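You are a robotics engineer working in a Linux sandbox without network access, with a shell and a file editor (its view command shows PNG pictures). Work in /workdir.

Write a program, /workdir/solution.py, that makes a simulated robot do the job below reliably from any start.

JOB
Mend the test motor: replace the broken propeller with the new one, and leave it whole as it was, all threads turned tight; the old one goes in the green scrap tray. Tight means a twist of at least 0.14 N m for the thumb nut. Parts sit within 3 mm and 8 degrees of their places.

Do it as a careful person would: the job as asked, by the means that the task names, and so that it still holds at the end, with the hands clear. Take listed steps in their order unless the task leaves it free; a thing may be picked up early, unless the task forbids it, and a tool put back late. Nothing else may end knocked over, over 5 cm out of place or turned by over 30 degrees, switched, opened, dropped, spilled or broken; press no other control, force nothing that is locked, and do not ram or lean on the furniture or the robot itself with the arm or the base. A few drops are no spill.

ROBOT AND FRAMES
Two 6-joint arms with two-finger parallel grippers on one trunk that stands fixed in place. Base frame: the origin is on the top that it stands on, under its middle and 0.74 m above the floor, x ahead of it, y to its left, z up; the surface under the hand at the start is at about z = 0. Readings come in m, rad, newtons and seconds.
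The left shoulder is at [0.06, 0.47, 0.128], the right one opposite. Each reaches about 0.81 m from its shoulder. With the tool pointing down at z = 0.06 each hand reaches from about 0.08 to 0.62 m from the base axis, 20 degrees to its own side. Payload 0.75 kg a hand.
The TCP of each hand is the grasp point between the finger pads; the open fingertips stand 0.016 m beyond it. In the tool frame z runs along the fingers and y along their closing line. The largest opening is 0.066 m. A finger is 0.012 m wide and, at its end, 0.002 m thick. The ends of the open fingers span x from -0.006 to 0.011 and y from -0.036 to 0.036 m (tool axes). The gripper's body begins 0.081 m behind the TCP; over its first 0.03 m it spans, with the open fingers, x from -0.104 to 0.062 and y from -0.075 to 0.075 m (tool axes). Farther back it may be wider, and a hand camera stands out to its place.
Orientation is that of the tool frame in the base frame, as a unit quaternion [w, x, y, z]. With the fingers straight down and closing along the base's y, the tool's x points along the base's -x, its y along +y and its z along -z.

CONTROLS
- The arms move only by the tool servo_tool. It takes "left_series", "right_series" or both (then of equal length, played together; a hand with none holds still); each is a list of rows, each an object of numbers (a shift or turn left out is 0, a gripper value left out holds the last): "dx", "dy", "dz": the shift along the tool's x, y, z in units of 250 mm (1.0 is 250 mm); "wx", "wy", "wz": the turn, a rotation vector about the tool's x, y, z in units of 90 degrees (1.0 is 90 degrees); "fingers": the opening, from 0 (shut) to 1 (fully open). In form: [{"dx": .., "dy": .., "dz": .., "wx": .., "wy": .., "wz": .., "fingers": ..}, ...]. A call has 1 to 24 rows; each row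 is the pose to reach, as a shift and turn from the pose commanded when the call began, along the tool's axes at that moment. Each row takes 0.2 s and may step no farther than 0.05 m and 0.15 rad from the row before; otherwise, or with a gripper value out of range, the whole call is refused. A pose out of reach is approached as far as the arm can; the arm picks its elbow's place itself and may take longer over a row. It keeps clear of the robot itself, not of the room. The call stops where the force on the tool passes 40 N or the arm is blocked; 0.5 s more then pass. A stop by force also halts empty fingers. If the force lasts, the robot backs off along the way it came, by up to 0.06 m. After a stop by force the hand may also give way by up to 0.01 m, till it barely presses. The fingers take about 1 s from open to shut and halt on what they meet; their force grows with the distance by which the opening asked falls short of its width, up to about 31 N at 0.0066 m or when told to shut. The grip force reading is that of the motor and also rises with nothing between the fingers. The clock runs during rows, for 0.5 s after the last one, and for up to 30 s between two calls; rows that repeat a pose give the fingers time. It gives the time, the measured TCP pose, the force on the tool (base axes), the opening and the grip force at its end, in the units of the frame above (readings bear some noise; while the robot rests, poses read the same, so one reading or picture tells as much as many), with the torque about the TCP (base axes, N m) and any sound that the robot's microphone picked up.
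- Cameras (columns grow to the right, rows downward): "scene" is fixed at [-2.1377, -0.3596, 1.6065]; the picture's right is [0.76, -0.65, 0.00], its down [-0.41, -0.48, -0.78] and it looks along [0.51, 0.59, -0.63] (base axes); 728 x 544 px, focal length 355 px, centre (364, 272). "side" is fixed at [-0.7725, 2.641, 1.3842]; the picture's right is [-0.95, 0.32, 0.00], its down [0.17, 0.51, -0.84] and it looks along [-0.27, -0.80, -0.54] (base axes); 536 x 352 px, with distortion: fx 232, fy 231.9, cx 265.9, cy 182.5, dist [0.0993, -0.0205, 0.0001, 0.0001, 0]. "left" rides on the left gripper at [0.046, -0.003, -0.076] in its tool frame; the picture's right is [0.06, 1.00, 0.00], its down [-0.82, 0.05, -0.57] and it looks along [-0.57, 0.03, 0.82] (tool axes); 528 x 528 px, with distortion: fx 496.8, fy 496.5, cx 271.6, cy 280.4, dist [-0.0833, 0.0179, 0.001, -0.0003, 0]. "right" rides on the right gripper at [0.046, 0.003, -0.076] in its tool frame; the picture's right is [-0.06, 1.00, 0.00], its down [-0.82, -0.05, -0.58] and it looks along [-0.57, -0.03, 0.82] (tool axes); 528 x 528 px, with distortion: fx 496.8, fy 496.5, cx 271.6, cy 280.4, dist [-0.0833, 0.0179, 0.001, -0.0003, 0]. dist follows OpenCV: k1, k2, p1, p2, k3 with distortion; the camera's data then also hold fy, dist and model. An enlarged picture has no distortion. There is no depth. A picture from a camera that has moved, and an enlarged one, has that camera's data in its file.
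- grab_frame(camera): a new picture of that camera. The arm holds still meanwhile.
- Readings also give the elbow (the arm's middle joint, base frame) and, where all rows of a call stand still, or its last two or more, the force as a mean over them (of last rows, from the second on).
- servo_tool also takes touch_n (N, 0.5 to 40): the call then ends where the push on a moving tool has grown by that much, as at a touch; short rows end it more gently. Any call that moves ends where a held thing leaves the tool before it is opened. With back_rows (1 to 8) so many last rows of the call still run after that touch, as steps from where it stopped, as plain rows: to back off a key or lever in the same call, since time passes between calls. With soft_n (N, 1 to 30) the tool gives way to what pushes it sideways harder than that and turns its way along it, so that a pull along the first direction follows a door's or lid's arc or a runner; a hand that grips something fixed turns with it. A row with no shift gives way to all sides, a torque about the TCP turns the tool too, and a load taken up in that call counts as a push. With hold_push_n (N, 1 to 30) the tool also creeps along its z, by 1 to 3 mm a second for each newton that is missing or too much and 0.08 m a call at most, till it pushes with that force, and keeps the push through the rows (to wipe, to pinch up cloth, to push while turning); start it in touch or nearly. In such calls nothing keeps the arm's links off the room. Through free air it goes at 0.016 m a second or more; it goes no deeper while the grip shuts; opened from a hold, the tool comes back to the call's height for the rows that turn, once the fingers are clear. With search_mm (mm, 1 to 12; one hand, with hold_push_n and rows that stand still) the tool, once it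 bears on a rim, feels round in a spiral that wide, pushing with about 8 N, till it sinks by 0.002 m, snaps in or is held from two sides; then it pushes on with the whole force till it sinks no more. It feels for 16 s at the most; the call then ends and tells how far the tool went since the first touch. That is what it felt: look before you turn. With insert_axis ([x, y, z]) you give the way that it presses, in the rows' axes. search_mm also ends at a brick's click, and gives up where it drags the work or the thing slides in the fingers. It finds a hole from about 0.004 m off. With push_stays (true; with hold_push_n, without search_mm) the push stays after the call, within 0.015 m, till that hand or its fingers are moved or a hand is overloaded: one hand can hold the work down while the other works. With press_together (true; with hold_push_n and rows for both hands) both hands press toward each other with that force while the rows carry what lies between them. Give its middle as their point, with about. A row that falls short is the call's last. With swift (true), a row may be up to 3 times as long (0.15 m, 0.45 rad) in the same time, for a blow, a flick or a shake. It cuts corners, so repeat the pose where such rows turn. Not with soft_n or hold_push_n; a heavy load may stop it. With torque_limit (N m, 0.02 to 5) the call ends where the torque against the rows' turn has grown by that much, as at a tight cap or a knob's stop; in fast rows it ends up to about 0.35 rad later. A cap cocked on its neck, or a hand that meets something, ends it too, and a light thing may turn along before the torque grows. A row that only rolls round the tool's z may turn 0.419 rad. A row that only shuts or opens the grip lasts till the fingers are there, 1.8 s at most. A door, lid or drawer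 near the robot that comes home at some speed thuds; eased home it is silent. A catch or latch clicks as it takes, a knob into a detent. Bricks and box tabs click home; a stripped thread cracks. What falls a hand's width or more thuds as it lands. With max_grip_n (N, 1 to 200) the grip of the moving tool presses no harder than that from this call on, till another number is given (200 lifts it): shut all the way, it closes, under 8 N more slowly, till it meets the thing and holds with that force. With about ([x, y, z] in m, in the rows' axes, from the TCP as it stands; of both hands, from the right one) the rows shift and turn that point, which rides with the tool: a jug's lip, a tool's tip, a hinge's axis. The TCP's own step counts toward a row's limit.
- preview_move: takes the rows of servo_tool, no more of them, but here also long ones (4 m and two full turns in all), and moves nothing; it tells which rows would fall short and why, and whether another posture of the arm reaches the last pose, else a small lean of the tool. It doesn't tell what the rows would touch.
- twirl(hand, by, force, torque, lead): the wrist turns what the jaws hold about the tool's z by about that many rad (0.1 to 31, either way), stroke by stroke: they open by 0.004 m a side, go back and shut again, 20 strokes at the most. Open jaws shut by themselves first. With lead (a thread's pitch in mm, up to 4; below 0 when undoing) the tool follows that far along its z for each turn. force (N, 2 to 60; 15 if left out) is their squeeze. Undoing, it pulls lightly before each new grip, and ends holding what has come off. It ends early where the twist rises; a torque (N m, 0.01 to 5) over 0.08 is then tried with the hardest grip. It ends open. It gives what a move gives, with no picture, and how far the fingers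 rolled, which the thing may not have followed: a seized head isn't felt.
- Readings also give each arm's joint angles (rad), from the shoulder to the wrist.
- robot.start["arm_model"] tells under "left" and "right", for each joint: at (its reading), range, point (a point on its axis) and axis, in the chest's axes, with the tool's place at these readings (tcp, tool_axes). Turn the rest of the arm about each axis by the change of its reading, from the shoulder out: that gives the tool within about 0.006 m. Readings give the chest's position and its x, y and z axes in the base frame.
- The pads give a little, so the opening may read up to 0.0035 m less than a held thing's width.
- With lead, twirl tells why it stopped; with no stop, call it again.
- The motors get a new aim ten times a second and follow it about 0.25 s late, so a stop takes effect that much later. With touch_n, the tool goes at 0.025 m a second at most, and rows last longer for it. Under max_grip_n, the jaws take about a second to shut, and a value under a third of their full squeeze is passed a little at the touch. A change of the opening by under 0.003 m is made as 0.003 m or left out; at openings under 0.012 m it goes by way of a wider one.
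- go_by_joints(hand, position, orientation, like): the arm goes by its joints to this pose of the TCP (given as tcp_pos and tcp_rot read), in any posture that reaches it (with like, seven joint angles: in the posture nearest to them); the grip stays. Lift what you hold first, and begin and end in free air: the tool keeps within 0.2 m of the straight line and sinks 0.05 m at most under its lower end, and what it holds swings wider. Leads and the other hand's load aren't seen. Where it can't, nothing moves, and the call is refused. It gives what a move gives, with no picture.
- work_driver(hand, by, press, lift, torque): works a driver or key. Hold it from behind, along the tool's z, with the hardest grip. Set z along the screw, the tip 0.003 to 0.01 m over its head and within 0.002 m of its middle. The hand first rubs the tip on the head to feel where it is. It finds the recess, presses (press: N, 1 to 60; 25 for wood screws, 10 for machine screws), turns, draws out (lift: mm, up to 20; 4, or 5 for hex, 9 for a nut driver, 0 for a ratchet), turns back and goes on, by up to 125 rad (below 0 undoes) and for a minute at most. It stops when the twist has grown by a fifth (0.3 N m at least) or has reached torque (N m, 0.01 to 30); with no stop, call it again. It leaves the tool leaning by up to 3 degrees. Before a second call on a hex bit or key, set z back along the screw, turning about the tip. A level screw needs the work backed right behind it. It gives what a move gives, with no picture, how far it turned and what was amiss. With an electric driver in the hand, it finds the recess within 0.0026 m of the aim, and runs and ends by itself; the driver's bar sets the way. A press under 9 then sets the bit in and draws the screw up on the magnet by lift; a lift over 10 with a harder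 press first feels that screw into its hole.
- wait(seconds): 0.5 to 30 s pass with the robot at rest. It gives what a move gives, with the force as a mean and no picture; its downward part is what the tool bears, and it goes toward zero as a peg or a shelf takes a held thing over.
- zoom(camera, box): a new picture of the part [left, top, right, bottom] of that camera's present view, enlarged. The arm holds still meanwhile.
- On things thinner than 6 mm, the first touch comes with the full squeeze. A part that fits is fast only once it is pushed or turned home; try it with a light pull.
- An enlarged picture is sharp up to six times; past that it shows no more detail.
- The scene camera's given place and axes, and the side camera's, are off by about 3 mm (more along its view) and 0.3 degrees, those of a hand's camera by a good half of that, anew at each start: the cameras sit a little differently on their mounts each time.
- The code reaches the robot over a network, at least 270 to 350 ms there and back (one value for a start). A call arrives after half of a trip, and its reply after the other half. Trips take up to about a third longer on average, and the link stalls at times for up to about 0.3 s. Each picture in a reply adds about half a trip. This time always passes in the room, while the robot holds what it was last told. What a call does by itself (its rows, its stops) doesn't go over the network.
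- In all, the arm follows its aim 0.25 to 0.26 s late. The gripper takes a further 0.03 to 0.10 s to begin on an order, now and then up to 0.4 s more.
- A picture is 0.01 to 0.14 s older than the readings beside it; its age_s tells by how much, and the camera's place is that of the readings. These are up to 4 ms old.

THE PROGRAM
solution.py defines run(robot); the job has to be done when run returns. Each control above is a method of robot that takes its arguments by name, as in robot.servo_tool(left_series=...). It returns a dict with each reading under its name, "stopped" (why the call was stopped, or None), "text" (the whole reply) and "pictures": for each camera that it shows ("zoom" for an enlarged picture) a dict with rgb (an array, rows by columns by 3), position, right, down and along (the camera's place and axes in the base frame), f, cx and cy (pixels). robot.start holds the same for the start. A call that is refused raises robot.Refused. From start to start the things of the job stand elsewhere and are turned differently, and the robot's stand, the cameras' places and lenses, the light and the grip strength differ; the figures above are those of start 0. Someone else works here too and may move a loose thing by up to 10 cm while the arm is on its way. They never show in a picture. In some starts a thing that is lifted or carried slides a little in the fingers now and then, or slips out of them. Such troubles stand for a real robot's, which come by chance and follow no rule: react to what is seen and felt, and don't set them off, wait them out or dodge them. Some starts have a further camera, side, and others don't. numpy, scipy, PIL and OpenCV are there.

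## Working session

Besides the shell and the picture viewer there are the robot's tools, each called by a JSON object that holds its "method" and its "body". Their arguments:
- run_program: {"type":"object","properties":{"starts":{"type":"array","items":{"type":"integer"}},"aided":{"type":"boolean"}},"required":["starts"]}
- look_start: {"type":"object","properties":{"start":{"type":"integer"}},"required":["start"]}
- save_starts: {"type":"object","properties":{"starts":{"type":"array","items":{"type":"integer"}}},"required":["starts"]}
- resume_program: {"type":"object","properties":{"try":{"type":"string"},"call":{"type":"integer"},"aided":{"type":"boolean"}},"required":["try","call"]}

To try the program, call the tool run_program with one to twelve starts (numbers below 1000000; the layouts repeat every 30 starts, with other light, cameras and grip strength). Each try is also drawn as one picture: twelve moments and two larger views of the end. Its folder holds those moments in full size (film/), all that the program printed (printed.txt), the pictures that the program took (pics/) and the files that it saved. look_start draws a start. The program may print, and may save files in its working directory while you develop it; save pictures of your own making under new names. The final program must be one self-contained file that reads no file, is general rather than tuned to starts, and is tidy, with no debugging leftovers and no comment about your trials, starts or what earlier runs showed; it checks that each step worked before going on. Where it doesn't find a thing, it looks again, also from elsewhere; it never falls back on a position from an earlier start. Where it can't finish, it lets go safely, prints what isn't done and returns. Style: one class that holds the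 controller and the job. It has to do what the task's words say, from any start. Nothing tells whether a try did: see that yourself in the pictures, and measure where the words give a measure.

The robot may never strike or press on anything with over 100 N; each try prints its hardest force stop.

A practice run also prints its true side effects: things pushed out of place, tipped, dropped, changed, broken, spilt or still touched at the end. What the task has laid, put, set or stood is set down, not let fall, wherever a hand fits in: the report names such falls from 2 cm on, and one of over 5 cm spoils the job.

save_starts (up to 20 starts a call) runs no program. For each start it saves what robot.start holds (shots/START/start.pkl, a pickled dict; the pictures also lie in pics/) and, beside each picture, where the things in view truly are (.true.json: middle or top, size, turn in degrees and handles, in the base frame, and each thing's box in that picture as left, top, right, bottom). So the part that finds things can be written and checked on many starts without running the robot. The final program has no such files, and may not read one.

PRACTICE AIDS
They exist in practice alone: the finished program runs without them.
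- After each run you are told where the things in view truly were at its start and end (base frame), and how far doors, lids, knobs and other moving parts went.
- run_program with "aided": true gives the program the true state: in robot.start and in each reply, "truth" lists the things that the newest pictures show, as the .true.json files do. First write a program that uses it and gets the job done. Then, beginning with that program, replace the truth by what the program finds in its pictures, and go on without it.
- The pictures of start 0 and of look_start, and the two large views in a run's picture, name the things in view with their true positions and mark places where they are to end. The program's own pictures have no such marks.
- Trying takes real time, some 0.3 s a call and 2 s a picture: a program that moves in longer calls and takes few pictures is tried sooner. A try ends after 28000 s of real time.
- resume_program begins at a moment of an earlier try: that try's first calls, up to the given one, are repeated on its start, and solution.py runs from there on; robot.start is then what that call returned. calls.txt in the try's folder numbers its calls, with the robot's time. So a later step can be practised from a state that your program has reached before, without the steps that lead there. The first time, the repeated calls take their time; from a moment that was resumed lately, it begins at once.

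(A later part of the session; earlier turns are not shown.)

```bash
cd /workdir; cat > tab.py <<'E'
import json,pickle
for i in range(30):
    t=json.load(open(f'shots/{i}/pics/000_left.true.json'))
    s=pickle.load(open(f'shots/{i}/start.pkl','rb'))
    print('==',i,list(s['pictures']),s['left_tcp_pos'],s['right_tcp_pos'],s['chest position'], s['pictures']['left']['f'],s['pictures']['left']['rgb'].shape)
    for th in sorted(t['things'],key=lambda x:x['name']):
        print('   ',th['name'],th.get('centre',th.get('top')),th['size'],th['yaw'],th.get('tilt'),th.get('foot_top_z'))
E
python3 tab.py | head -330
```

```text
== 0 ['scene', 'right', 'left', 'side'] [0.2766, 0.0835, 0.2867] [0.3004, -0.187, 0.2878] [-0.0, 0.0001, 0.1281] 496.8 (528, 528, 3)
    broken propeller [0.39, -0.033, 0.119] [0.216, 0.023, 0.012] -90.0 0 [0.113, 0.125]
    drive plate [0.39, -0.04, 0.111] [0.042, 0.04, 0.005] -90.0 0 [0.108, 0.113]
    green scrap tray [0.35, 0.19, 0.018] [0.11, 0.28, 0.035] -90.0 0 [0.0, 0.035]
    leaflet [0.609, -0.009, 0.133] [0.42, 0.193, 0.265] -92.0 0 [0.0, 0.265]
    motor test stand [0.39, -0.04, 0.079] [0.14, 0.11, 0.157] -90.0 0 [0.0, 0.157]
    new propeller [0.262, -0.224, 0.03] [0.229, 0.023, 0.012] 34.0 0 [0.024, 0.036]
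    peg block [0.262, -0.224, 0.016] [0.14, 0.06, 0.032] 34.0 0 [0.0, 0.032]
    radio receiver [0.44, 0.36, 0.01] [0.03, 0.046, 0.02] -93.0 0 [0.0, 0.02]
    receiver pack [0.32, 0.36, 0.015] [0.029, 0.052, 0.029] -86.0 0 [0.0, 0.029]
    scrap [0.35, 0.19, 0.004] [0.104, 0.274] -90.0 None None
    spinner cone [0.39, -0.04, 0.154] [0.042, 0.042, 0.052] -90.0 0 [0.129, 0.18]
== 1 ['scene', 'right', 'left', 'side'] [0.3006, 0.4698, 0.3237] [0.2993, -0.3284, 0.3249] [0.0, -0.0001, 0.128] 496.8 (528, 528, 3)
    broken propeller [0.34, -0.133, 0.119] [0.216, 0.023, 0.012] -90.0 0 [0.113, 0.125]
    clamp bar [0.21, 0.39, 0.022] [0.014, 0.086, 0.008] -90.0 0 [0.018, 0.026]
    leaflet [0.584, 0.47, 0.133] [0.42, 0.193, 0.265] -90.0 0 [0.0, 0.265]
    leaflet [0.559, -0.158, 0.133] [0.42, 0.193, 0.265] -90.0 0 [0.0, 0.265]
    motor test stand [0.34, -0.14, 0.079] [0.14, 0.11, 0.157] -90.0 0 [0.0, 0.157]
    new propeller [0.267, -0.337, 0.03] [0.229, 0.023, 0.012] -21.0 0 [0.024, 0.036]
    peg block [0.267, -0.337, 0.016] [0.14, 0.06, 0.032] -21.0 0 [0.0, 0.032]
    radio bay [0.37, 0.47, 0.041] [0.27, 0.12, 0.083] -90.0 0 [0.0, 0.083]
    radio receiver [0.39, 0.26, 0.01] [0.03, 0.046, 0.02] -93.0 0 [0.0, 0.02]
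    receiver pack [0.27, 0.26, 0.015] [0.029, 0.052, 0.029] -86.0 0 [0.0, 0.029]
    small parts board [0.21, 0.472, 0.012] [0.205, 0.092, 0.024] -90.0 0 [0.0, 0.024]
    spinner cone [0.34, -0.14, 0.154] [0.042, 0.042, 0.052] -90.0 0 [0.129, 0.18]
    standard servo [0.32, 0.685, 0.022] [0.02, 0.054, 0.045] -93.0 0 [0.0, 0.045]
    standard servo [0.23, 0.685, 0.022] [0.02, 0.054, 0.045] -86.0 0 [0.0, 0.045]
    standard servo [0.41, 0.685, 0.022] [0.02, 0.054, 0.045] -88.0 0 [0.0, 0.045]
== 2 ['scene', 'right', 'left', 'side'] [0.2663, 0.1145, 0.2865] [0.3202, -0.1488, 0.2869] [0.0001, -0.0, 0.1278] 496.8 (528, 528, 3)
    broken propeller [0.39, -0.033, 0.119] [0.216, 0.023, 0.012] -90.0 0 [0.113, 0.125]
    drive plate [0.39, -0.04, 0.111] [0.042, 0.04, 0.005] -90.0 0 [0.108, 0.113]
    green scrap tray [0.35, 0.19, 0.018] [0.11, 0.28, 0.035] -90.0 0 [0.0, 0.035]
    leaflet [0.59, -0.104, 0.133] [0.42, 0.193, 0.265] -88.0 0 [0.0, 0.265]
    motor test stand [0.39, -0.04, 0.079] [0.14, 0.11, 0.157] -90.0 0 [0.0, 0.157]
    new propeller [0.251, -0.186, 0.03] [0.229, 0.023, 0.012] -16.0 0 [0.024, 0.036]
    peg block [0.251, -0.186, 0.016] [0.14, 0.06, 0.032] -16.0 0 [0.0, 0.032]
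    radio receiver [0.44, 0.36, 0.01] [0.03, 0.046, 0.02] -93.0 0 [0.0, 0.02]
    receiver pack [0.32, 0.36, 0.015] [0.029, 0.052, 0.029] -86.0 0 [0.0, 0.029]
    scrap [0.35, 0.19, 0.004] [0.104, 0.274] -90.0 None None
    spinner cone [0.39, -0.04, 0.154] [0.042, 0.042, 0.052] -90.0 0 [0.129, 0.18]
== 3 ['scene', 'right', 'left', 'side'] [0.3957, 0.4706, 0.281] [0.2805, -0.2162, 0.2884] [0.0001, 0.0001, 0.1279] 496.8 (528, 528, 3)
    broken propeller [0.34, -0.083, 0.119] [0.216, 0.023, 0.012] -90.0 0 [0.113, 0.125]
    drive plate [0.34, -0.09, 0.111] [0.042, 0.04, 0.005] -90.0 0 [0.108, 0.113]
    leaflet [0.584, 0.52, 0.133] [0.42, 0.193, 0.265] -90.0 0 [0.0, 0.265]
    leaflet [0.557, -0.093, 0.133] [0.42, 0.193, 0.265] -89.0 0 [0.0, 0.265]
    motor test stand [0.34, -0.09, 0.079] [0.14, 0.11, 0.157] -90.0 0 [0.0, 0.157]
    new propeller [0.19, -0.296, 0.03] [0.229, 0.023, 0.012] 18.0 0 [0.024, 0.036]
    peg block [0.19, -0.296, 0.016] [0.14, 0.06, 0.032] 18.0 0 [0.0, 0.032]
    radio bay [0.37, 0.52, 0.041] [0.27, 0.12, 0.083] -90.0 0 [0.0, 0.083]
    radio receiver [0.39, 0.31, 0.01] [0.03, 0.046, 0.02] -93.0 0 [0.0, 0.02]
    receiver pack [0.27, 0.31, 0.015] [0.029, 0.052, 0.029] -86.0 0 [0.0, 0.029]
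    scrap [0.3, 0.14, 0.004] [0.104, 0.274] -90.0 None None
    small parts board [0.21, 0.522, 0.012] [0.205, 0.092, 0.024] -90.0 0 [0.0, 0.024]
    spinner cone [0.34, -0.09, 0.154] [0.042, 0.042, 0.052] -90.0 0 [0.129, 0.18]
    standard servo [0.41, 0.735, 0.022] [0.02, 0.054, 0.045] -88.0 0 [0.0, 0.045]
    standard servo [0.32, 0.735, 0.022] [0.02, 0.054, 0.045] -93.0 0 [0.0, 0.045]
    standard servo [0.23, 0.735, 0.022] [0.02, 0.054, 0.045] -86.0 0 [0.0, 0.045]
== 4 ['scene', 'right', 'left', 'side'] [0.276, 0.0865, 0.2869] [0.301, -0.1858, 0.2876] [-0.0001, -0.0001, 0.128] 496.8 (528, 528, 3)
    broken propeller [0.39, -0.033, 0.119] [0.216, 0.023, 0.012] -90.0 0 [0.113, 0.125]
    drive plate [0.39, -0.04, 0.111] [0.042, 0.04, 0.005] -90.0 0 [0.108, 0.113]
    green scrap tray [0.35, 0.19, 0.018] [0.11, 0.28, 0.035] -90.0 0 [0.0, 0.035]
    leaflet [0.636, 0.028, 0.133] [0.42, 0.193, 0.265] -91.0 0 [0.0, 0.265]
    motor test stand [0.39, -0.04, 0.079] [0.14, 0.11, 0.157] -90.0 0 [0.0, 0.157]
    new propeller [0.436, -0.25, 0.03] [0.229, 0.023, 0.012] -17.0 0 [0.024, 0.036]
    peg block [0.436, -0.25, 0.016] [0.14, 0.06, 0.032] -17.0 0 [0.0, 0.032]
    receiver pack [0.32, 0.36, 0.015] [0.029, 0.052, 0.029] -86.0 0 [0.0, 0.029]
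    scrap [0.35, 0.19, 0.004] [0.104, 0.274] -90.0 None None
    spinner cone [0.39, -0.04, 0.154] [0.042, 0.042, 0.052] -90.0 0 [0.129, 0.18]
== 5 ['scene', 'right', 'left', 'side'] [0.269, 0.106, 0.2867] [0.2951, -0.1952, 0.2875] [0.0001, 0.0002, 0.1282] 496.8 (528, 528, 3)
    broken propeller [0.39, -0.033, 0.119] [0.216, 0.023, 0.012] -90.0 0 [0.113, 0.125]
    drive plate [0.39, -0.04, 0.111] [0.042, 0.04, 0.005] -90.0 0 [0.108, 0.113]
    green scrap tray [0.35, 0.19, 0.018] [0.11, 0.28, 0.035] -90.0 0 [0.0, 0.035]
    leaflet [0.614, -0.016, 0.133] [0.42, 0.193, 0.265] -88.0 0 [0.0, 0.265]
    motor test stand [0.39, -0.04, 0.079] [0.14, 0.11, 0.157] -90.0 0 [0.0, 0.157]
    new propeller [0.253, -0.251, 0.03] [0.229, 0.023, 0.012] -2.0 0 [0.024, 0.036]
    peg block [0.253, -0.251, 0.016] [0.14, 0.06, 0.032] -2.0 0 [0.0, 0.032]
    radio receiver [0.44, 0.36, 0.01] [0.03, 0.046, 0.02] -93.0 0 [0.0, 0.02]
    receiver pack [0.32, 0.36, 0.015] [0.029, 0.052, 0.029] -86.0 0 [0.0, 0.029]
    scrap [0.35, 0.19, 0.004] [0.104, 0.274] -90.0 None None
    spinner cone [0.39, -0.04, 0.154] [0.042, 0.042, 0.052] -90.0 0 [0.129, 0.18]
== 6 ['scene', 'right', 'left', 'side'] [0.2761, 0.0861, 0.2865] [0.2987, -0.1892, 0.2873] [-0.0001, 0.0001, 0.128] 496.8 (528, 528, 3)
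    broken propeller [0.39, -0.033, 0.119] [0.216, 0.023, 0.012] -90.0 0 [0.113, 0.125]
    green scrap tray [0.35, 0.19, 0.018] [0.11, 0.28, 0.035] -90.0 0 [0.0, 0.035]
    leaflet [0.635, -0.051, 0.133] [0.42, 0.193, 0.265] -92.0 0 [0.0, 0.265]
    motor test stand [0.39, -0.04, 0.079] [0.14, 0.11, 0.157] -90.0 0 [0.0, 0.157]
    new propeller [0.3, -0.197, 0.03] [0.229, 0.023, 0.012] 11.0 0 [0.024, 0.036]
    peg block [0.3, -0.197, 0.016] [0.14, 0.06, 0.032] 11.0 0 [0.0, 0.032]
    radio receiver [0.44, 0.36, 0.01] [0.03, 0.046, 0.02] -93.0 0 [0.0, 0.02]
    receiver pack [0.32, 0.36, 0.015] [0.029, 0.052, 0.029] -86.0 0 [0.0, 0.029]
    scrap [0.35, 0.19, 0.004] [0.104, 0.274] -90.0 None None
    spinner cone [0.39, -0.04, 0.154] [0.042, 0.042, 0.052] -90.0 0 [0.129, 0.18]
== 7 ['scene', 'right', 'left', 'side'] [0.2715, 0.0989, 0.2867] [0.3004, -0.1863, 0.2878] [-0.0, 0.0001, 0.128] 496.8 (528, 528, 3)
    broken propeller [0.39, -0.033, 0.119] [0.216, 0.023, 0.012] -90.0 0 [0.113, 0.125]
    drive plate [0.39, -0.04, 0.111] [0.042, 0.04, 0.005] -90.0 0 [0.108, 0.113]
    green scrap tray [0.35, 0.19, 0.018] [0.11, 0.28, 0.035] -90.0 0 [0.0, 0.035]
    leaflet [0.622, -0.069, 0.133] [0.42, 0.193, 0.265] -94.0 0 [0.0, 0.265]
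    motor test stand [0.39, -0.04, 0.079] [0.14, 0.11, 0.157] -90.0 0 [0.0, 0.157]
    new propeller [0.322, -0.276, 0.03] [0.229, 0.023, 0.012] 24.0 0 [0.024, 0.036]
    peg block [0.322, -0.276, 0.016] [0.14, 0.06, 0.032] 24.0 0 [0.0, 0.032]
    radio receiver [0.44, 0.36, 0.01] [0.03, 0.046, 0.02] -93.0 0 [0.0, 0.02]
    receiver pack [0.32, 0.36, 0.015] [0.029, 0.052, 0.029] -86.0 0 [0.0, 0.029]
    scrap [0.35, 0.19, 0.004] [0.104, 0.274] -90.0 None None
    spinner cone [0.39, -0.04, 0.154] [0.042, 0.042, 0.052] -90.0 0 [0.129, 0.18]
== 8 ['scene', 'right', 'left', 'side'] [0.28, 0.0725, 0.2864] [0.2916, -0.2005, 0.3099] [0.0001, 0.0003, 0.1279] 496.8 (528, 528, 3)
    broken propeller [0.39, -0.083, 0.119] [0.216, 0.023, 0.012] -90.0 0 [0.113, 0.125]
    drive plate [0.39, -0.09, 0.111] [0.042, 0.04, 0.005] -90.0 0 [0.108, 0.113]
    green scrap tray [0.35, 0.14, 0.018] [0.11, 0.28, 0.035] -90.0 0 [0.0, 0.035]
    leaflet [0.605, -0.153, 0.133] [0.42, 0.193, 0.265] -92.0 0 [0.0, 0.265]
    motor test stand [0.39, -0.09, 0.079] [0.14, 0.11, 0.157] -90.0 0 [0.0, 0.157]
    new propeller [0.239, -0.251, 0.03] [0.229, 0.023, 0.012] -28.0 0 [0.024, 0.036]
    peg block [0.239, -0.251, 0.016] [0.14, 0.06, 0.032] -28.0 0 [0.0, 0.032]
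    radio receiver [0.44, 0.31, 0.01] [0.03, 0.046, 0.02] -93.0 0 [0.0, 0.02]
    receiver pack [0.32, 0.31, 0.015] [0.029, 0.052, 0.029] -86.0 0 [0.0, 0.029]
    scrap [0.35, 0.14, 0.004] [0.104, 0.274] -90.0 None None
    spinner cone [0.39, -0.09, 0.154] [0.042, 0.042, 0.052] -90.0 0 [0.129, 0.18]
== 9 ['scene', 'right', 'left', 'side'] [0.2712, 0.1011, 0.2867] [0.3063, -0.1761, 0.2876] [-0.0002, 0.0, 0.128] 496.8 (528, 528, 3)
    broken propeller [0.39, -0.033, 0.119] [0.216, 0.023, 0.012] -90.0 0 [0.113, 0.125]
    drive plate [0.39, -0.04, 0.111] [0.042, 0.04, 0.005] -90.0 0 [0.108, 0.113]
    green scrap tray [0.35, 0.19, 0.018] [0.11, 0.28, 0.035] -90.0 0 [0.0, 0.035]
    leaflet [0.611, -0.052, 0.133] [0.42, 0.193, 0.265] -90.0 0 [0.0, 0.265]
    motor test stand [0.39, -0.04, 0.079] [0.14, 0.11, 0.157] -90.0 0 [0.0, 0.157]
    new propeller [0.34, -0.258, 0.03] [0.229, 0.023, 0.012] 3.0 0 [0.024, 0.036]
    peg block [0.34, -0.258, 0.016] [0.14, 0.06, 0.032] 3.0 0 [0.0, 0.032]
    radio receiver [0.44, 0.36, 0.01] [0.03, 0.046, 0.02] -93.0 0 [0.0, 0.02]
    receiver pack [0.32, 0.36, 0.015] [0.029, 0.052, 0.029] -86.0 0 [0.0, 0.029]
    scrap [0.35, 0.19, 0.004] [0.104, 0.274] -90.0 None None
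    spinner cone [0.39, -0.04, 0.154] [0.042, 0.042, 0.052] -90.0 0 [0.129, 0.18]
== 10 ['scene', 'right', 'left', 'side'] [0.2697, 0.1026, 0.2868] [0.2956, -0.1939, 0.2876] [-0.0, -0.0001, 0.1281] 496.8 (528, 528, 3)
    broken propeller [0.39, -0.033, 0.119] [0.216, 0.023, 0.012] -90.0 0 [0.113, 0.125]
    green scrap tray [0.35, 0.19, 0.018] [0.11, 0.28, 0.035] -90.0 0 [0.0, 0.035]
    leaflet [0.624, -0.029, 0.133] [0.42, 0.193, 0.265] -89.0 0 [0.0, 0.265]
    motor test stand [0.39, -0.04, 0.079] [0.14, 0.11, 0.157] -90.0 0 [0.0, 0.157]
    new propeller [0.374, -0.3, 0.03] [0.229, 0.023, 0.012] 7.0 0 [0.024, 0.036]
    peg block [0.374, -0.3, 0.016] [0.14, 0.06, 0.032] 7.0 0 [0.0, 0.032]
    radio receiver [0.44, 0.36, 0.01] [0.03, 0.046, 0.02] -93.0 0 [0.0, 0.02]
    receiver pack [0.32, 0.36, 0.015] [0.029, 0.052, 0.029] -86.0 0 [0.0, 0.029]
    scrap [0.35, 0.19, 0.004] [0.104, 0.274] -90.0 None None
    spinner cone [0.39, -0.04, 0.154] [0.042, 0.042, 0.052] -90.0 0 [0.129, 0.18]
== 11 ['scene', 'right', 'left', 'side'] [0.2795, 0.0751, 0.2859] [0.2857, -0.2086, 0.2875] [0.0001, 0.0001, 0.1278] 496.8 (528, 528, 3)
    broken propeller [0.34, -0.083, 0.119] [0.216, 0.023, 0.012] -90.0 0 [0.113, 0.125]
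    drive plate [0.34, -0.09, 0.111] [0.042, 0.04, 0.005] -90.0 0 [0.108, 0.113]
    green scrap tray [0.3, 0.14, 0.018] [0.11, 0.28, 0.035] -90.0 0 [0.0, 0.035]
    leaflet [0.575, -0.118, 0.133] [0.42, 0.193, 0.265] -88.0 0 [0.0, 0.265]
    motor test stand [0.34, -0.09, 0.079] [0.14, 0.11, 0.157] -90.0 0 [0.0, 0.157]
    new propeller [0.317, -0.211, 0.03] [0.229, 0.023, 0.012] -4.0 0 [0.024, 0.036]
    peg block [0.317, -0.211, 0.016] [0.14, 0.06, 0.032] -4.0 0 [0.0, 0.032]
    radio receiver [0.39, 0.31, 0.01] [0.03, 0.046, 0.02] -93.0 0 [0.0, 0.02]
    receiver pack [0.27, 0.31, 0.015] [0.029, 0.052, 0.029] -86.0 0 [0.0, 0.029]
    scrap [0.3, 0.14, 0.004] [0.104, 0.274] -90.0 None None
    spinner cone [0.34, -0.09, 0.154] [0.042, 0.042, 0.052] -90.0 0 [0.129, 0.18]
== 12 ['scene', 'right', 'left', 'side'] [0.281, 0.069, 0.2861] [0.2993, -0.1884, 0.2875] [-0.0, -0.0, 0.128] 496.8 (528, 528, 3)
    broken propeller [0.39, -0.033, 0.119] [0.216, 0.023, 0.012] -90.0 0 [0.113, 0.125]
    drive plate [0.39, -0.04, 0.111] [0.042, 0.04, 0.005] -90.0 0 [0.108, 0.113]
    green scrap tray [0.35, 0.19, 0.018] [0.11, 0.28, 0.035] -90.0 0 [0.0, 0.035]
    leaflet [0.607, -0.117, 0.133] [0.42, 0.193, 0.265] -85.0 0 [0.0, 0.265]
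    motor test stand [0.39, -0.04, 0.079] [0.14, 0.11, 0.157] -90.0 0 [0.0, 0.157]
    new propeller [0.275, -0.222, 0.03] [0.229, 0.023, 0.012] -13.0 0 [0.024, 0.036]
    peg block [0.275, -0.222, 0.016] [0.14, 0.06, 0.032] -13.0 0 [0.0, 0.032]
    radio receiver [0.44, 0.36, 0.01] [0.03, 0.046, 0.02] -93.0 0 [0.0, 0.02]
    receiver pack [0.32, 0.36, 0.015] [0.029, 0.052, 0.029] -86.0 0 [0.0, 0.029]
    scrap [0.35, 0.19, 0.004] [0.104, 0.274] -90.0 None None
    spinner cone [0.39, -0.04, 0.154] [0.042, 0.042, 0.052] -90.0 0 [0.129, 0.18]
== 13 ['scene', 'right', 'left', 'side'] [0.2703, 0.1036, 0.2868] [0.2637, -0.1176, 0.287] [0.0, -0.0002, 0.1279] 496.8 (528, 528, 3)
    broken propeller [0.39, -0.033, 0.119] [0.216, 0.023, 0.012] -90.0 0 [0.113, 0.125]
    drive plate [0.39, -0.04, 0.111] [0.042, 0.04, 0.005] -90.0 0 [0.108, 0.113]
    green scrap tray [0.35, 0.19, 0.018] [0.11, 0.28, 0.035] -90.0 0 [0.0, 0.035]
    leaflet [0.601, -0.15, 0.133] [0.42, 0.193, 0.265] -83.0 0 [0.0, 0.265]
    motor test stand [0.39, -0.04, 0.079] [0.14, 0.11, 0.157] -90.0 0 [0.0, 0.157]
    new propeller [0.336, -0.294, 0.03] [0.229, 0.023, 0.012] -22.0 0 [0.024, 0.036]
    peg block [0.336, -0.294, 0.016] [0.14, 0.06, 0.032] -22.0 0 [0.0, 0.032]
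    radio receiver [0.44, 0.36, 0.01] [0.03, 0.046, 0.02] -93.0 0 [0.0, 0.02]
    receiver pack [0.32, 0.36, 0.015] [0.029, 0.052, 0.029] -86.0 0 [0.0, 0.029]
    scrap [0.35, 0.19, 0.004] [0.104, 0.274] -90.0 None None
    spinner cone [0.39, -0.04, 0.154] [0.042, 0.042, 0.052] -90.0 0 [0.129, 0.18]
== 14 ['scene', 'right', 'left', 'side'] [0.2747, 0.0916, 0.2863] [0.3146, -0.1608, 0.2868] [0.0, 0.0001, 0.1282] 496.8 (528, 528, 3)
    broken propeller [0.39, -0.033, 0.119] [0.216, 0.023, 0.012] -90.0 0 [0.113, 0.125]
    green scrap tray [0.35, 0.19, 0.018] [0.11, 0.28, 0.035] -90.0 0 [0.0, 0.035]
    leaflet [0.623, -0.099, 0.133] [0.42, 0.193, 0.265] -94.0 0 [0.0, 0.265]
    motor test stand [0.39, -0.04, 0.079] [0.14, 0.11, 0.157] -90.0 0 [0.0, 0.157]
    new propeller [0.305, -0.228, 0.03] [0.229, 0.023, 0.012] -12.0 0 [0.024, 0.036]
    peg block [0.305, -0.228, 0.016] [0.14, 0.06, 0.032] -12.0 0 [0.0, 0.032]
    radio receiver [0.44, 0.36, 0.01] [0.03, 0.046, 0.02] -93.0 0 [0.0, 0.02]
    receiver pack [0.32, 0.36, 0.015] [0.029, 0.052, 0.029] -86.0 0 [0.0, 0.029]
    scrap [0.35, 0.19, 0.004] [0.104, 0.274] -90.0 None None
    spinner cone [0.39, -0.04, 0.154] [0.042, 0.042, 0.052] -90.0 0 [0.129, 0.18]
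== 15 ['scene', 'right', 'left', 'side'] [0.2687, 0.1071, 0.2867] [0.2594, -0.1274, 0.3169] [0.0001, -0.0, 0.128] 496.8 (528, 528, 3)
    broken propeller [0.39, -0.033, 0.119] [0.216, 0.023, 0.012] -90.0 0 [0.113, 0.125]
    drive plate [0.39, -0.04, 0.111] [0.042, 0.04, 0.005] -90.0 0 [0.108, 0.113]
    green scrap tray [0.35, 0.19, 0.018] [0.11, 0.28, 0.035] -90.0 0 [0.0, 0.035]
    leaflet [0.631, 0.068, 0.133] [0.42, 0.193, 0.265] -86.0 0 [0.0, 0.265]
    motor test stand [0.39, -0.04, 0.079] [0.14, 0.11, 0.157] -90.0 0 [0.0, 0.157]
    new propeller [0.321, -0.23, 0.03] [0.229, 0.023, 0.012] 38.0 0 [0.024, 0.036]
    peg block [0.321, -0.23, 0.016] [0.14, 0.06, 0.032] 38.0 0 [0.0, 0.032]
    radio receiver [0.44, 0.36, 0.01] [0.03, 0.046, 0.02] -93.0 0 [0.0, 0.02]
    receiver pack [0.32, 0.36, 0.015] [0.029, 0.052, 0.029] -86.0 0 [0.0, 0.029]
    scrap [0.35, 0.19, 0.004] [0.104, 0.274] -90.0 None None
    spinner cone [0.39, -0.04, 0.154] [0.042, 0.042, 0.052] -90.0 0 [0.129, 0.18]
== 16 ['scene', 'right', 'left', 'side'] [0.3962, 0.4684, 0.2819] [0.3019, -0.2903, 0.288] [-0.0001, 0.0001, 0.1279] 496.8 (528, 528, 3)
    broken propeller [0.39, -0.133, 0.119] [0.216, 0.023, 0.012] -90.0 0 [0.113, 0.125]
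    drive plate [0.39, -0.14, 0.111] [0.042, 0.04, 0.005] -90.0 0 [0.108, 0.113]
    leaflet [0.634, 0.47, 0.133] [0.42, 0.193, 0.265] -90.0 0 [0.0, 0.265]
    leaflet [0.619, -0.226, 0.133] [0.42, 0.193, 0.265] -87.0 0 [0.0, 0.265]
    motor test stand [0.39, -0.14, 0.079] [0.14, 0.11, 0.157] -90.0 0 [0.0, 0.157]
    new propeller [0.34, -0.393, 0.03] [0.229, 0.023, 0.012] 21.0 0 [0.024, 0.036]
    peg block [0.34, -0.393, 0.016] [0.14, 0.06, 0.032] 21.0 0 [0.0, 0.032]
    radio bay [0.42, 0.47, 0.041] [0.27, 0.12, 0.083] -90.0 0 [0.0, 0.083]
    small parts board [0.26, 0.472, 0.012] [0.205, 0.092, 0.024] -90.0 0 [0.0, 0.024]
    spinner cone [0.39, -0.14, 0.154] [0.042, 0.042, 0.052] -90.0 0 [0.129, 0.18]
    standard servo [0.37, 0.685, 0.022] [0.02, 0.054, 0.045] -93.0 0 [0.0, 0.045]
    standard servo [0.46, 0.685, 0.022] [0.02, 0.054, 0.045] -88.0 0 [0.0, 0.045]
    standard servo [0.28, 0.685, 0.022] [0.02, 0.054, 0.045] -86.0 0 [0.0, 0.045]
== 17 ['scene', 'right', 'left', 'side'] [0.2688, 0.1067, 0.2866] [0.3073, -0.1737, 0.2869] [0.0001, 0.0001, 0.128] 496.8 (528, 528, 3)
    broken propeller [0.39, -0.033, 0.119] [0.216, 0.023, 0.012] -90.0 0 [0.113, 0.125]
    drive plate [0.39, -0.04, 0.111] [0.042, 0.04, 0.005] -90.0 0 [0.108, 0.113]
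    green scrap tray [0.35, 0.19, 0.018] [0.11, 0.28, 0.035] -90.0 0 [0.0, 0.035]
    leaflet [0.614, -0.123, 0.133] [0.42, 0.193, 0.265] -87.0 0 [0.0, 0.265]
    motor test stand [0.39, -0.04, 0.079] [0.14, 0.11, 0.157] -90.0 0 [0.0, 0.157]
    new propeller [0.373, -0.297, 0.03] [0.229, 0.023, 0.012] -9.0 0 [0.024, 0.036]
    peg block [0.373, -0.297, 0.016] [0.14, 0.06, 0.032] -9.0 0 [0.0, 0.032]
    radio receiver [0.44, 0.36, 0.01] [0.03, 0.046, 0.02] -93.0 0 [0.0, 0.02]
    receiver pack [0.32, 0.36, 0.015] [0.029, 0.052, 0.029] -86.0 0 [0.0, 0.029]
    scrap [0.35, 0.19, 0.004] [0.104, 0.274] -90.0 None None
    spinner cone [0.39, -0.04, 0.154] [0.042, 0.042, 0.052] -90.0 0 [0.129, 0.18]
== 18 ['scene', 'right', 'left', 'side'] [0.2652, 0.1148, 0.2868] [0.307, -0.1752, 0.2873] [0.0, -0.0002, 0.1281] 496.8 (528, 528, 3)
    broken propeller [0.39, -0.033, 0.119] [0.216, 0.023, 0.012] -90.0 0 [0.113, 0.125]
    drive plate [0.39, -0.04, 0.111] [0.042, 0.04, 0.005] -90.0 0 [0.108, 0.113]
    green scrap tray [0.35, 0.19, 0.018] [0.11, 0.28, 0.035] -90.0 0 [0.0, 0.035]
    leaflet [0.627, -0.001, 0.133] [0.42, 0.193, 0.265] -91.0 0 [0.0, 0.265]
    motor test stand [0.39, -0.04, 0.079] [0.14, 0.11, 0.157] -90.0 0 [0.0, 0.157]
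    new propeller [0.318, -0.227, 0.03] [0.229, 0.023, 0.012] 23.0 0 [0.024, 0.036]
    peg block [0.318, -0.227, 0.016] [0.14, 0.06, 0.032] 23.0 0 [0.0, 0.032]
    radio receiver [0.44, 0.36, 0.01] [0.03, 0.046, 0.02] -93.0 0 [0.0, 0.02]
    receiver pack [0.32, 0.36, 0.015] [0.029, 0.052, 0.029] -86.0 0 [0.0, 0.029]
    scrap [0.35, 0.19, 0.004] [0.104, 0.274] -90.0 None None
    spinner cone [0.39, -0.04, 0.154] [0.042, 0.042, 0.052] -90.0 0 [0.129, 0.18]
== 19 ['scene', 'right', 'left', 'side'] [0.2783, 0.0777, 0.2864] [0.2665, -0.1101, 0.2867] [0.0001, 0.0001, 0.1279] 496.8 (528, 528, 3)
    broken propeller [0.39, -0.033, 0.119] [0.216, 0.023, 0.012] -90.0 0 [0.113, 0.125]
    drive plate [0.39, -0.04, 0.111] [0.042, 0.04, 0.005] -90.0 0 [0.108, 0.113]
    green scrap tray [0.35, 0.19, 0.018] [0.11, 0.28, 0.035] -90.0 0 [0.0, 0.035]
    leaflet [0.583, -0.105, 0.133] [0.42, 0.193, 0.265] -89.0 0 [0.0, 0.265]
    motor test stand [0.39, -0.04, 0.079] [0.14, 0.11, 0.157] -90.0 0 [0.0, 0.157]
    new propeller [0.249, -0.211, 0.03] [0.229, 0.023, 0.012] -26.0 0 [0.024, 0.036]
    peg block [0.249, -0.211, 0.016] [0.14, 0.06, 0.032] -26.0 0 [0.0, 0.032]
    radio receiver [0.44, 0.36, 0.01] [0.03, 0.046, 0.02] -93.0 0 [0.0, 0.02]
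    receiver pack [0.32, 0.36, 0.015] [0.029, 0.052, 0.029] -86.0 0 [0.0, 0.029]
    scrap [0.35, 0.19, 0.004] [0.104, 0.274] -90.0 None None
    spinner cone [0.39, -0.04, 0.154] [0.042, 0.042, 0.052] -90.0 0 [0.129, 0.18]
== 20 ['scene', 'right', 'left', 'side'] [0.269, 0.1069, 0.2864] [0.3067, -0.1751, 0.2876] [0.0003, 0.0, 0.128] 496.8 (528, 528, 3)
    broken propeller [0.39, -0.033, 0.119] [0.216, 0.023, 0.012] -90.0 0 [0.113, 0.125]
    drive plate [0.39, -0.04, 0.111] [0.042, 0.04, 0.005] -90.0 0 [0.108, 0.113]
    green scrap tray [0.35, 0.19, 0.018] [0.11, 0.28, 0.035] -90.0 0 [0.0, 0.035]
    leaflet [0.621, 0.013, 0.133] [0.42, 0.193, 0.265] -93.0 0 [0.0, 0.265]
    motor test stand [0.39, -0.04, 0.079] [0.14, 0.11, 0.157] -90.0 0 [0.0, 0.157]
    new propeller [0.375, -0.203, 0.03] [0.229, 0.023, 0.012] 15.0 0 [0.024, 0.036]
    peg block [0.375, -0.203, 0.016] [0.14, 0.06, 0.032] 15.0 0 [0.0, 0.032]
    radio receiver [0.44, 0.36, 0.01] [0.03, 0.046, 0.02] -93.0 0 [0.0, 0.02]
    receiver pack [0.32, 0.36, 0.015] [0.029, 0.052, 0.029] -86.0 0 [0.0, 0.029]
    scrap [0.35, 0.19, 0.004] [0.104, 0.274] -90.0 None None
    spinner cone [0.39, -0.04, 0.154] [0.042, 0.042, 0.052] -90.0 0 [0.129, 0.18]
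== 21 ['scene', 'right', 'left', 'side'] [0.2666, 0.112, 0.2865] [0.2656, -0.113, 0.2871] [-0.0002, 0.0001, 0.1282] 496.8 (528, 528, 3)
    broken propeller [0.39, -0.033, 0.119] [0.216, 0.023, 0.012] -90.0 0 [0.113, 0.125]
    drive plate [0.39, -0.04, 0.111] [0.042, 0.04, 0.005] -90.0 0 [0.108, 0.113]
    green scrap tray [0.35, 0.19, 0.018] [0.11, 0.28, 0.035] -90.0 0 [0.0, 0.035]
    leaflet [0.608, -0.087, 0.133] [0.42, 0.193, 0.265] -89.0 0 [0.0, 0.265]
    motor test stand [0.39, -0.04, 0.079] [0.14, 0.11, 0.157] -90.0 0 [0.0, 0.157]
    new propeller [0.363, -0.236, 0.03] [0.229, 0.023, 0.012] -28.0 0 [0.024, 0.036]
    peg block [0.363, -0.236, 0.016] [0.14, 0.06, 0.032] -28.0 0 [0.0, 0.032]
    radio receiver [0.44, 0.36, 0.01] [0.03, 0.046, 0.02] -93.0 0 [0.0, 0.02]
    receiver pack [0.32, 0.36, 0.015] [0.029, 0.052, 0.029] -86.0 0 [0.0, 0.029]
    scrap [0.35, 0.19, 0.004] [0.104, 0.274] -90.0 None None
    spinner cone [0.39, -0.04, 0.154] [0.042, 0.042, 0.052] -90.0 0 [0.129, 0.18]
== 22 ['scene', 'right', 'left', 'side'] [0.2816, 0.0637, 0.286] [0.2945, -0.1964, 0.2871] [-0.0, -0.0, 0.128] 496.8 (528, 528, 3)
    broken propeller [0.39, -0.033, 0.119] [0.216, 0.023, 0.012] -90.0 0 [0.113, 0.125]
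    drive plate [0.39, -0.04, 0.111] [0.042, 0.04, 0.005] -90.0 0 [0.108, 0.113]
    green scrap tray [0.35, 0.19, 0.018] [0.11, 0.28, 0.035] -90.0 0 [0.0, 0.035]
    leaflet [0.613, 0.065, 0.133] [0.42, 0.193, 0.265] -91.0 0 [0.0, 0.265]
    motor test stand [0.39, -0.04, 0.079] [0.14, 0.11, 0.157] -90.0 0 [0.0, 0.157]
    new propeller [0.372, -0.227, 0.03] [0.229, 0.023, 0.012] -4.0 0 [0.024, 0.036]
    peg block [0.372, -0.227, 0.016] [0.14, 0.06, 0.032] -4.0 0 [0.0, 0.032]
    receiver pack [0.32, 0.36, 0.015] [0.029, 0.052, 0.029] -86.0 0 [0.0, 0.029]
    scrap [0.35, 0.19, 0.004] [0.104, 0.274] -90.0 None None
    spinner cone [0.39, -0.04, 0.154] [0.042, 0.042, 0.052] -90.0 0 [0.129, 0.18]
== 23 ['scene', 'right', 'left', 'side'] [0.2815, 0.0662, 0.286] [0.2948, -0.1964, 0.2874] [0.0, -0.0002, 0.1281] 496.8 (528, 528, 3)
    broken propeller [0.39, -0.033, 0.119] [0.216, 0.023, 0.012] -90.0 0 [0.113, 0.125]
    drive plate [0.39, -0.04, 0.111] [0.042, 0.04, 0.005] -90.0 0 [0.108, 0.113]
    green scrap tray [0.35, 0.19, 0.018] [0.11, 0.28, 0.035] -90.0 0 [0.0, 0.035]
    leaflet [0.616, -0.099, 0.133] [0.42, 0.193, 0.265] -89.0 0 [0.0, 0.265]
    motor test stand [0.39, -0.04, 0.079] [0.14, 0.11, 0.157] -90.0 0 [0.0, 0.157]
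    new propeller [0.25, -0.231, 0.03] [0.229, 0.023, 0.012] 5.0 0 [0.024, 0.036]
    peg block [0.25, -0.231, 0.016] [0.14, 0.06, 0.032] 5.0 0 [0.0, 0.032]
    radio receiver [0.44, 0.36, 0.01] [0.03, 0.046, 0.02] -93.0 0 [0.0, 0.02]
    receiver pack [0.32, 0.36, 0.015] [0.029, 0.052, 0.029] -86.0 0 [0.0, 0.029]
    scrap [0.35, 0.19, 0.004] [0.104, 0.274] -90.0 None None
    spinner cone [0.39, -0.04, 0.154] [0.042, 0.042, 0.052] -90.0 0 [0.129, 0.18]
== 24 ['scene', 'right', 'left', 'side'] [0.2736, 0.094, 0.2868] [0.2974, -0.1912, 0.2876] [-0.0001, 0.0001, 0.128] 496.8 (528, 528, 3)
    broken propeller [0.39, -0.033, 0.119] [0.216, 0.023, 0.012] -90.0 0 [0.113, 0.125]
    drive plate [0.39, -0.04, 0.111] [0.042, 0.04, 0.005] -90.0 0 [0.108, 0.113]
    green scrap tray [0.35, 0.19, 0.018] [0.11, 0.28, 0.035] -90.0 0 [0.0, 0.035]
    leaflet [0.614, 0.051, 0.133] [0.42, 0.193, 0.265] -87.0 0 [0.0, 0.265]
    motor test stand [0.39, -0.04, 0.079] [0.14, 0.11, 0.157] -90.0 0 [0.0, 0.157]
    new propeller [0.387, -0.264, 0.03] [0.229, 0.023, 0.012] -3.0 0 [0.024, 0.036]
    peg block [0.387, -0.264, 0.016] [0.14, 0.06, 0.032] -3.0 0 [0.0, 0.032]
    radio receiver [0.44, 0.36, 0.01] [0.03, 0.046, 0.02] -93.0 0 [0.0, 0.02]
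    receiver pack [0.32, 0.36, 0.015] [0.029, 0.052, 0.029] -86.0 0 [0.0, 0.029]
    scrap [0.35, 0.19, 0.004] [0.104, 0.274] -90.0 None None
    spinner cone [0.39, -0.04, 0.154] [0.042, 0.042, 0.052] -90.0 0 [0.129, 0.18]
== 25 ['scene', 'right', 'left', 'side'] [0.2799, 0.0712, 0.2867] [0.3035, -0.1807, 0.2873] [0.0001, 0.0001, 0.1279] 496.8 (528, 528, 3)
    broken propeller [0.39, -0.033, 0.119] [0.216, 0.023, 0.012] -90.0 0 [0.113, 0.125]
    drive plate [0.39, -0.04, 0.111] [0.042, 0.04, 0.005] -90.0 0 [0.108, 0.113]
    green scrap tray [0.35, 0.19, 0.018] [0.11, 0.28, 0.035] -90.0 0 [0.0, 0.035]
    leaflet [0.625, -0.007, 0.133] [0.42, 0.193, 0.265] -87.0 0 [0.0, 0.265]
    motor test stand [0.39, -0.04, 0.079] [0.14, 0.11, 0.157] -90.0 0 [0.0, 0.157]
    new propeller [0.33, -0.19, 0.03] [0.229, 0.023, 0.012] -10.0 0 [0.024, 0.036]
    peg block [0.33, -0.19, 0.016] [0.14, 0.06, 0.032] -10.0 0 [0.0, 0.032]
    radio receiver [0.44, 0.36, 0.01] [0.03, 0.046, 0.02] -93.0 0 [0.0, 0.02]
    receiver pack [0.32, 0.36, 0.015] [0.029, 0.052, 0.029] -86.0 0 [0.0, 0.029]
    scrap [0.35, 0.19, 0.004] [0.104, 0.274] -90.0 None None
    spinner cone [0.39, -0.04, 0.154] [0.042, 0.042, 0.052] -90.0 0 [0.129, 0.18]
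== 26 ['scene', 'right', 'left', 'side'] [0.2776, 0.082, 0.2858] [0.3062, -0.1767, 0.2877] [-0.0002, -0.0002, 0.1279] 496.8 (528, 528, 3)
    broken propeller [0.39, -0.033, 0.119] [0.216, 0.023, 0.012] -90.0 0 [0.113, 0.125]
    drive plate [0.39, -0.04, 0.111] [0.042, 0.04, 0.005] -90.0 0 [0.108, 0.113]
    green scrap tray [0.35, 0.19, 0.018] [0.11, 0.28, 0.035] -90.0 0 [0.0, 0.035]
    leaflet [0.604, -0.117, 0.133] [0.42, 0.193, 0.265] -88.0 0 [0.0, 0.265]
    motor test stand [0.39, -0.04, 0.079] [0.14, 0.11, 0.157] -90.0 0 [0.0, 0.157]
    new propeller [0.353, -0.249, 0.03] [0.229, 0.023, 0.012] 22.0 0 [0.024, 0.036]
    peg block [0.353, -0.249, 0.016] [0.14, 0.06, 0.032] 22.0 0 [0.0, 0.032]
    radio receiver [0.44, 0.36, 0.01] [0.03, 0.046, 0.02] -93.0 0 [0.0, 0.02]
    receiver pack [0.32, 0.36, 0.015] [0.029, 0.052, 0.029] -86.0 0 [0.0, 0.029]
    scrap [0.35, 0.19, 0.004] [0.104, 0.274] -90.0 None None
    spinner cone [0.39, -0.04, 0.154] [0.042, 0.042, 0.052] -90.0 0 [0.129, 0.18]
```

```bash
cd /workdir; python3 tab.py | tail -36; cat > mont.py <<'E'
import sys,cv2,numpy as np
def mont(files,out,cols=3,scale=1.0):
    ims=[cv2.imread(f) for f in files]
    h=max(i.shape[0] for i in ims); w=max(i.shape[1] for i in ims)
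    rows=(len(ims)+cols-1)//cols
    M=np.zeros((rows*h,cols*w,3),np.uint8)
    for k,i in enumerate(ims):
        r,c=divmod(k,cols); M[r*h:r*h+i.shape[0],c*w:c*w+i.shape[1]]=i
    if scale!=1: M=cv2.resize(M,None,fx=scale,fy=scale,interpolation=cv2.INTER_AREA if scale<1 else cv2.INTER_CUBIC)
    cv2.imwrite(out,M)
if __name__=='__main__':
    mont(sys.argv[4:],sys.argv[1],int(sys.argv[2]),float(sys.argv[3]))
E
mkdir -p v; python3 mont.py v/a.png 6 0.5 $(for i in 1 2 3 4 5 6 7 8 9 10 11 12; do echo shots/$i/pics/000_right.png shots/$i/pics/000_left.png; done)
```

```text
    leaflet [0.583, 0.52, 0.133] [0.42, 0.193, 0.265] -90.0 0 [0.0, 0.265]
    leaflet [0.554, -0.135, 0.133] [0.42, 0.193, 0.265] -91.0 0 [0.0, 0.265]
    motor test stand [0.34, -0.09, 0.079] [0.14, 0.11, 0.157] -90.0 0 [0.0, 0.157]
    new propeller [0.192, -0.221, 0.03] [0.229, 0.023, 0.012] -16.0 0 [0.024, 0.036]
    peg block [0.192, -0.221, 0.016] [0.14, 0.06, 0.032] -16.0 0 [0.0, 0.032]
    radio bay [0.37, 0.52, 0.041] [0.27, 0.12, 0.083] -90.0 0 [0.0, 0.083]
    radio receiver [0.39, 0.31, 0.01] [0.03, 0.046, 0.02] -93.0 0 [0.0, 0.02]
    receiver pack [0.27, 0.31, 0.015] [0.029, 0.052, 0.029] -86.0 0 [0.0, 0.029]
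    scrap [0.3, 0.14, 0.004] [0.104, 0.274] -90.0 None None
    small parts board [0.21, 0.523, 0.012] [0.205, 0.092, 0.024] -90.0 0 [0.0, 0.024]
    spinner cone [0.34, -0.09, 0.154] [0.042, 0.042, 0.052] -90.0 0 [0.129, 0.18]
    standard servo [0.41, 0.735, 0.022] [0.02, 0.054, 0.045] -88.0 0 [0.0, 0.045]
    standard servo [0.32, 0.735, 0.022] [0.02, 0.054, 0.045] -93.0 0 [0.0, 0.045]
== 28 ['scene', 'right', 'left', 'side'] [0.2673, 0.1109, 0.2865] [0.3191, -0.1519, 0.287] [0.0, -0.0002, 0.128] 496.8 (528, 528, 3)
    broken propeller [0.39, -0.033, 0.119] [0.216, 0.023, 0.012] -90.0 0 [0.113, 0.125]
    drive plate [0.39, -0.04, 0.111] [0.042, 0.04, 0.005] -90.0 0 [0.108, 0.113]
    green scrap tray [0.35, 0.19, 0.018] [0.11, 0.28, 0.035] -90.0 0 [0.0, 0.035]
    leaflet [0.625, -0.041, 0.133] [0.42, 0.193, 0.265] -95.0 0 [0.0, 0.265]
    motor test stand [0.39, -0.04, 0.079] [0.14, 0.11, 0.157] -90.0 0 [0.0, 0.157]
    new propeller [0.378, -0.18, 0.03] [0.229, 0.023, 0.012] 1.0 0 [0.024, 0.036]
    peg block [0.378, -0.18, 0.016] [0.14, 0.06, 0.032] 1.0 0 [0.0, 0.032]
    radio receiver [0.44, 0.36, 0.01] [0.03, 0.046, 0.02] -93.0 0 [0.0, 0.02]
    receiver pack [0.32, 0.36, 0.015] [0.029, 0.052, 0.029] -86.0 0 [0.0, 0.029]
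    scrap [0.35, 0.19, 0.004] [0.104, 0.274] -90.0 None None
    spinner cone [0.39, -0.04, 0.154] [0.042, 0.042, 0.052] -90.0 0 [0.129, 0.18]
== 29 ['scene', 'right', 'left', 'side'] [0.2688, 0.1067, 0.2867] [0.3152, -0.1594, 0.2868] [0.0001, -0.0, 0.128] 496.8 (528, 528, 3)
    broken propeller [0.39, -0.033, 0.119] [0.216, 0.023, 0.012] -90.0 0 [0.113, 0.125]
    drive plate [0.39, -0.04, 0.111] [0.042, 0.04, 0.005] -90.0 0 [0.108, 0.113]
    green scrap tray [0.35, 0.19, 0.018] [0.11, 0.28, 0.035] -90.0 0 [0.0, 0.035]
    leaflet [0.611, 0.0, 0.133] [0.42, 0.193, 0.265] -91.0 0 [0.0, 0.265]
    motor test stand [0.39, -0.04, 0.079] [0.14, 0.11, 0.157] -90.0 0 [0.0, 0.157]
    new propeller [0.329, -0.245, 0.03] [0.229, 0.023, 0.012] 20.0 0 [0.024, 0.036]
    peg block [0.329, -0.245, 0.016] [0.14, 0.06, 0.032] 20.0 0 [0.0, 0.032]
    receiver pack [0.32, 0.36, 0.015] [0.029, 0.052, 0.029] -86.0 0 [0.0, 0.029]
    scrap [0.35, 0.19, 0.004] [0.104, 0.274] -90.0 None None
    spinner cone [0.39, -0.04, 0.154] [0.042, 0.042, 0.052] -90.0 0 [0.129, 0.18]
```

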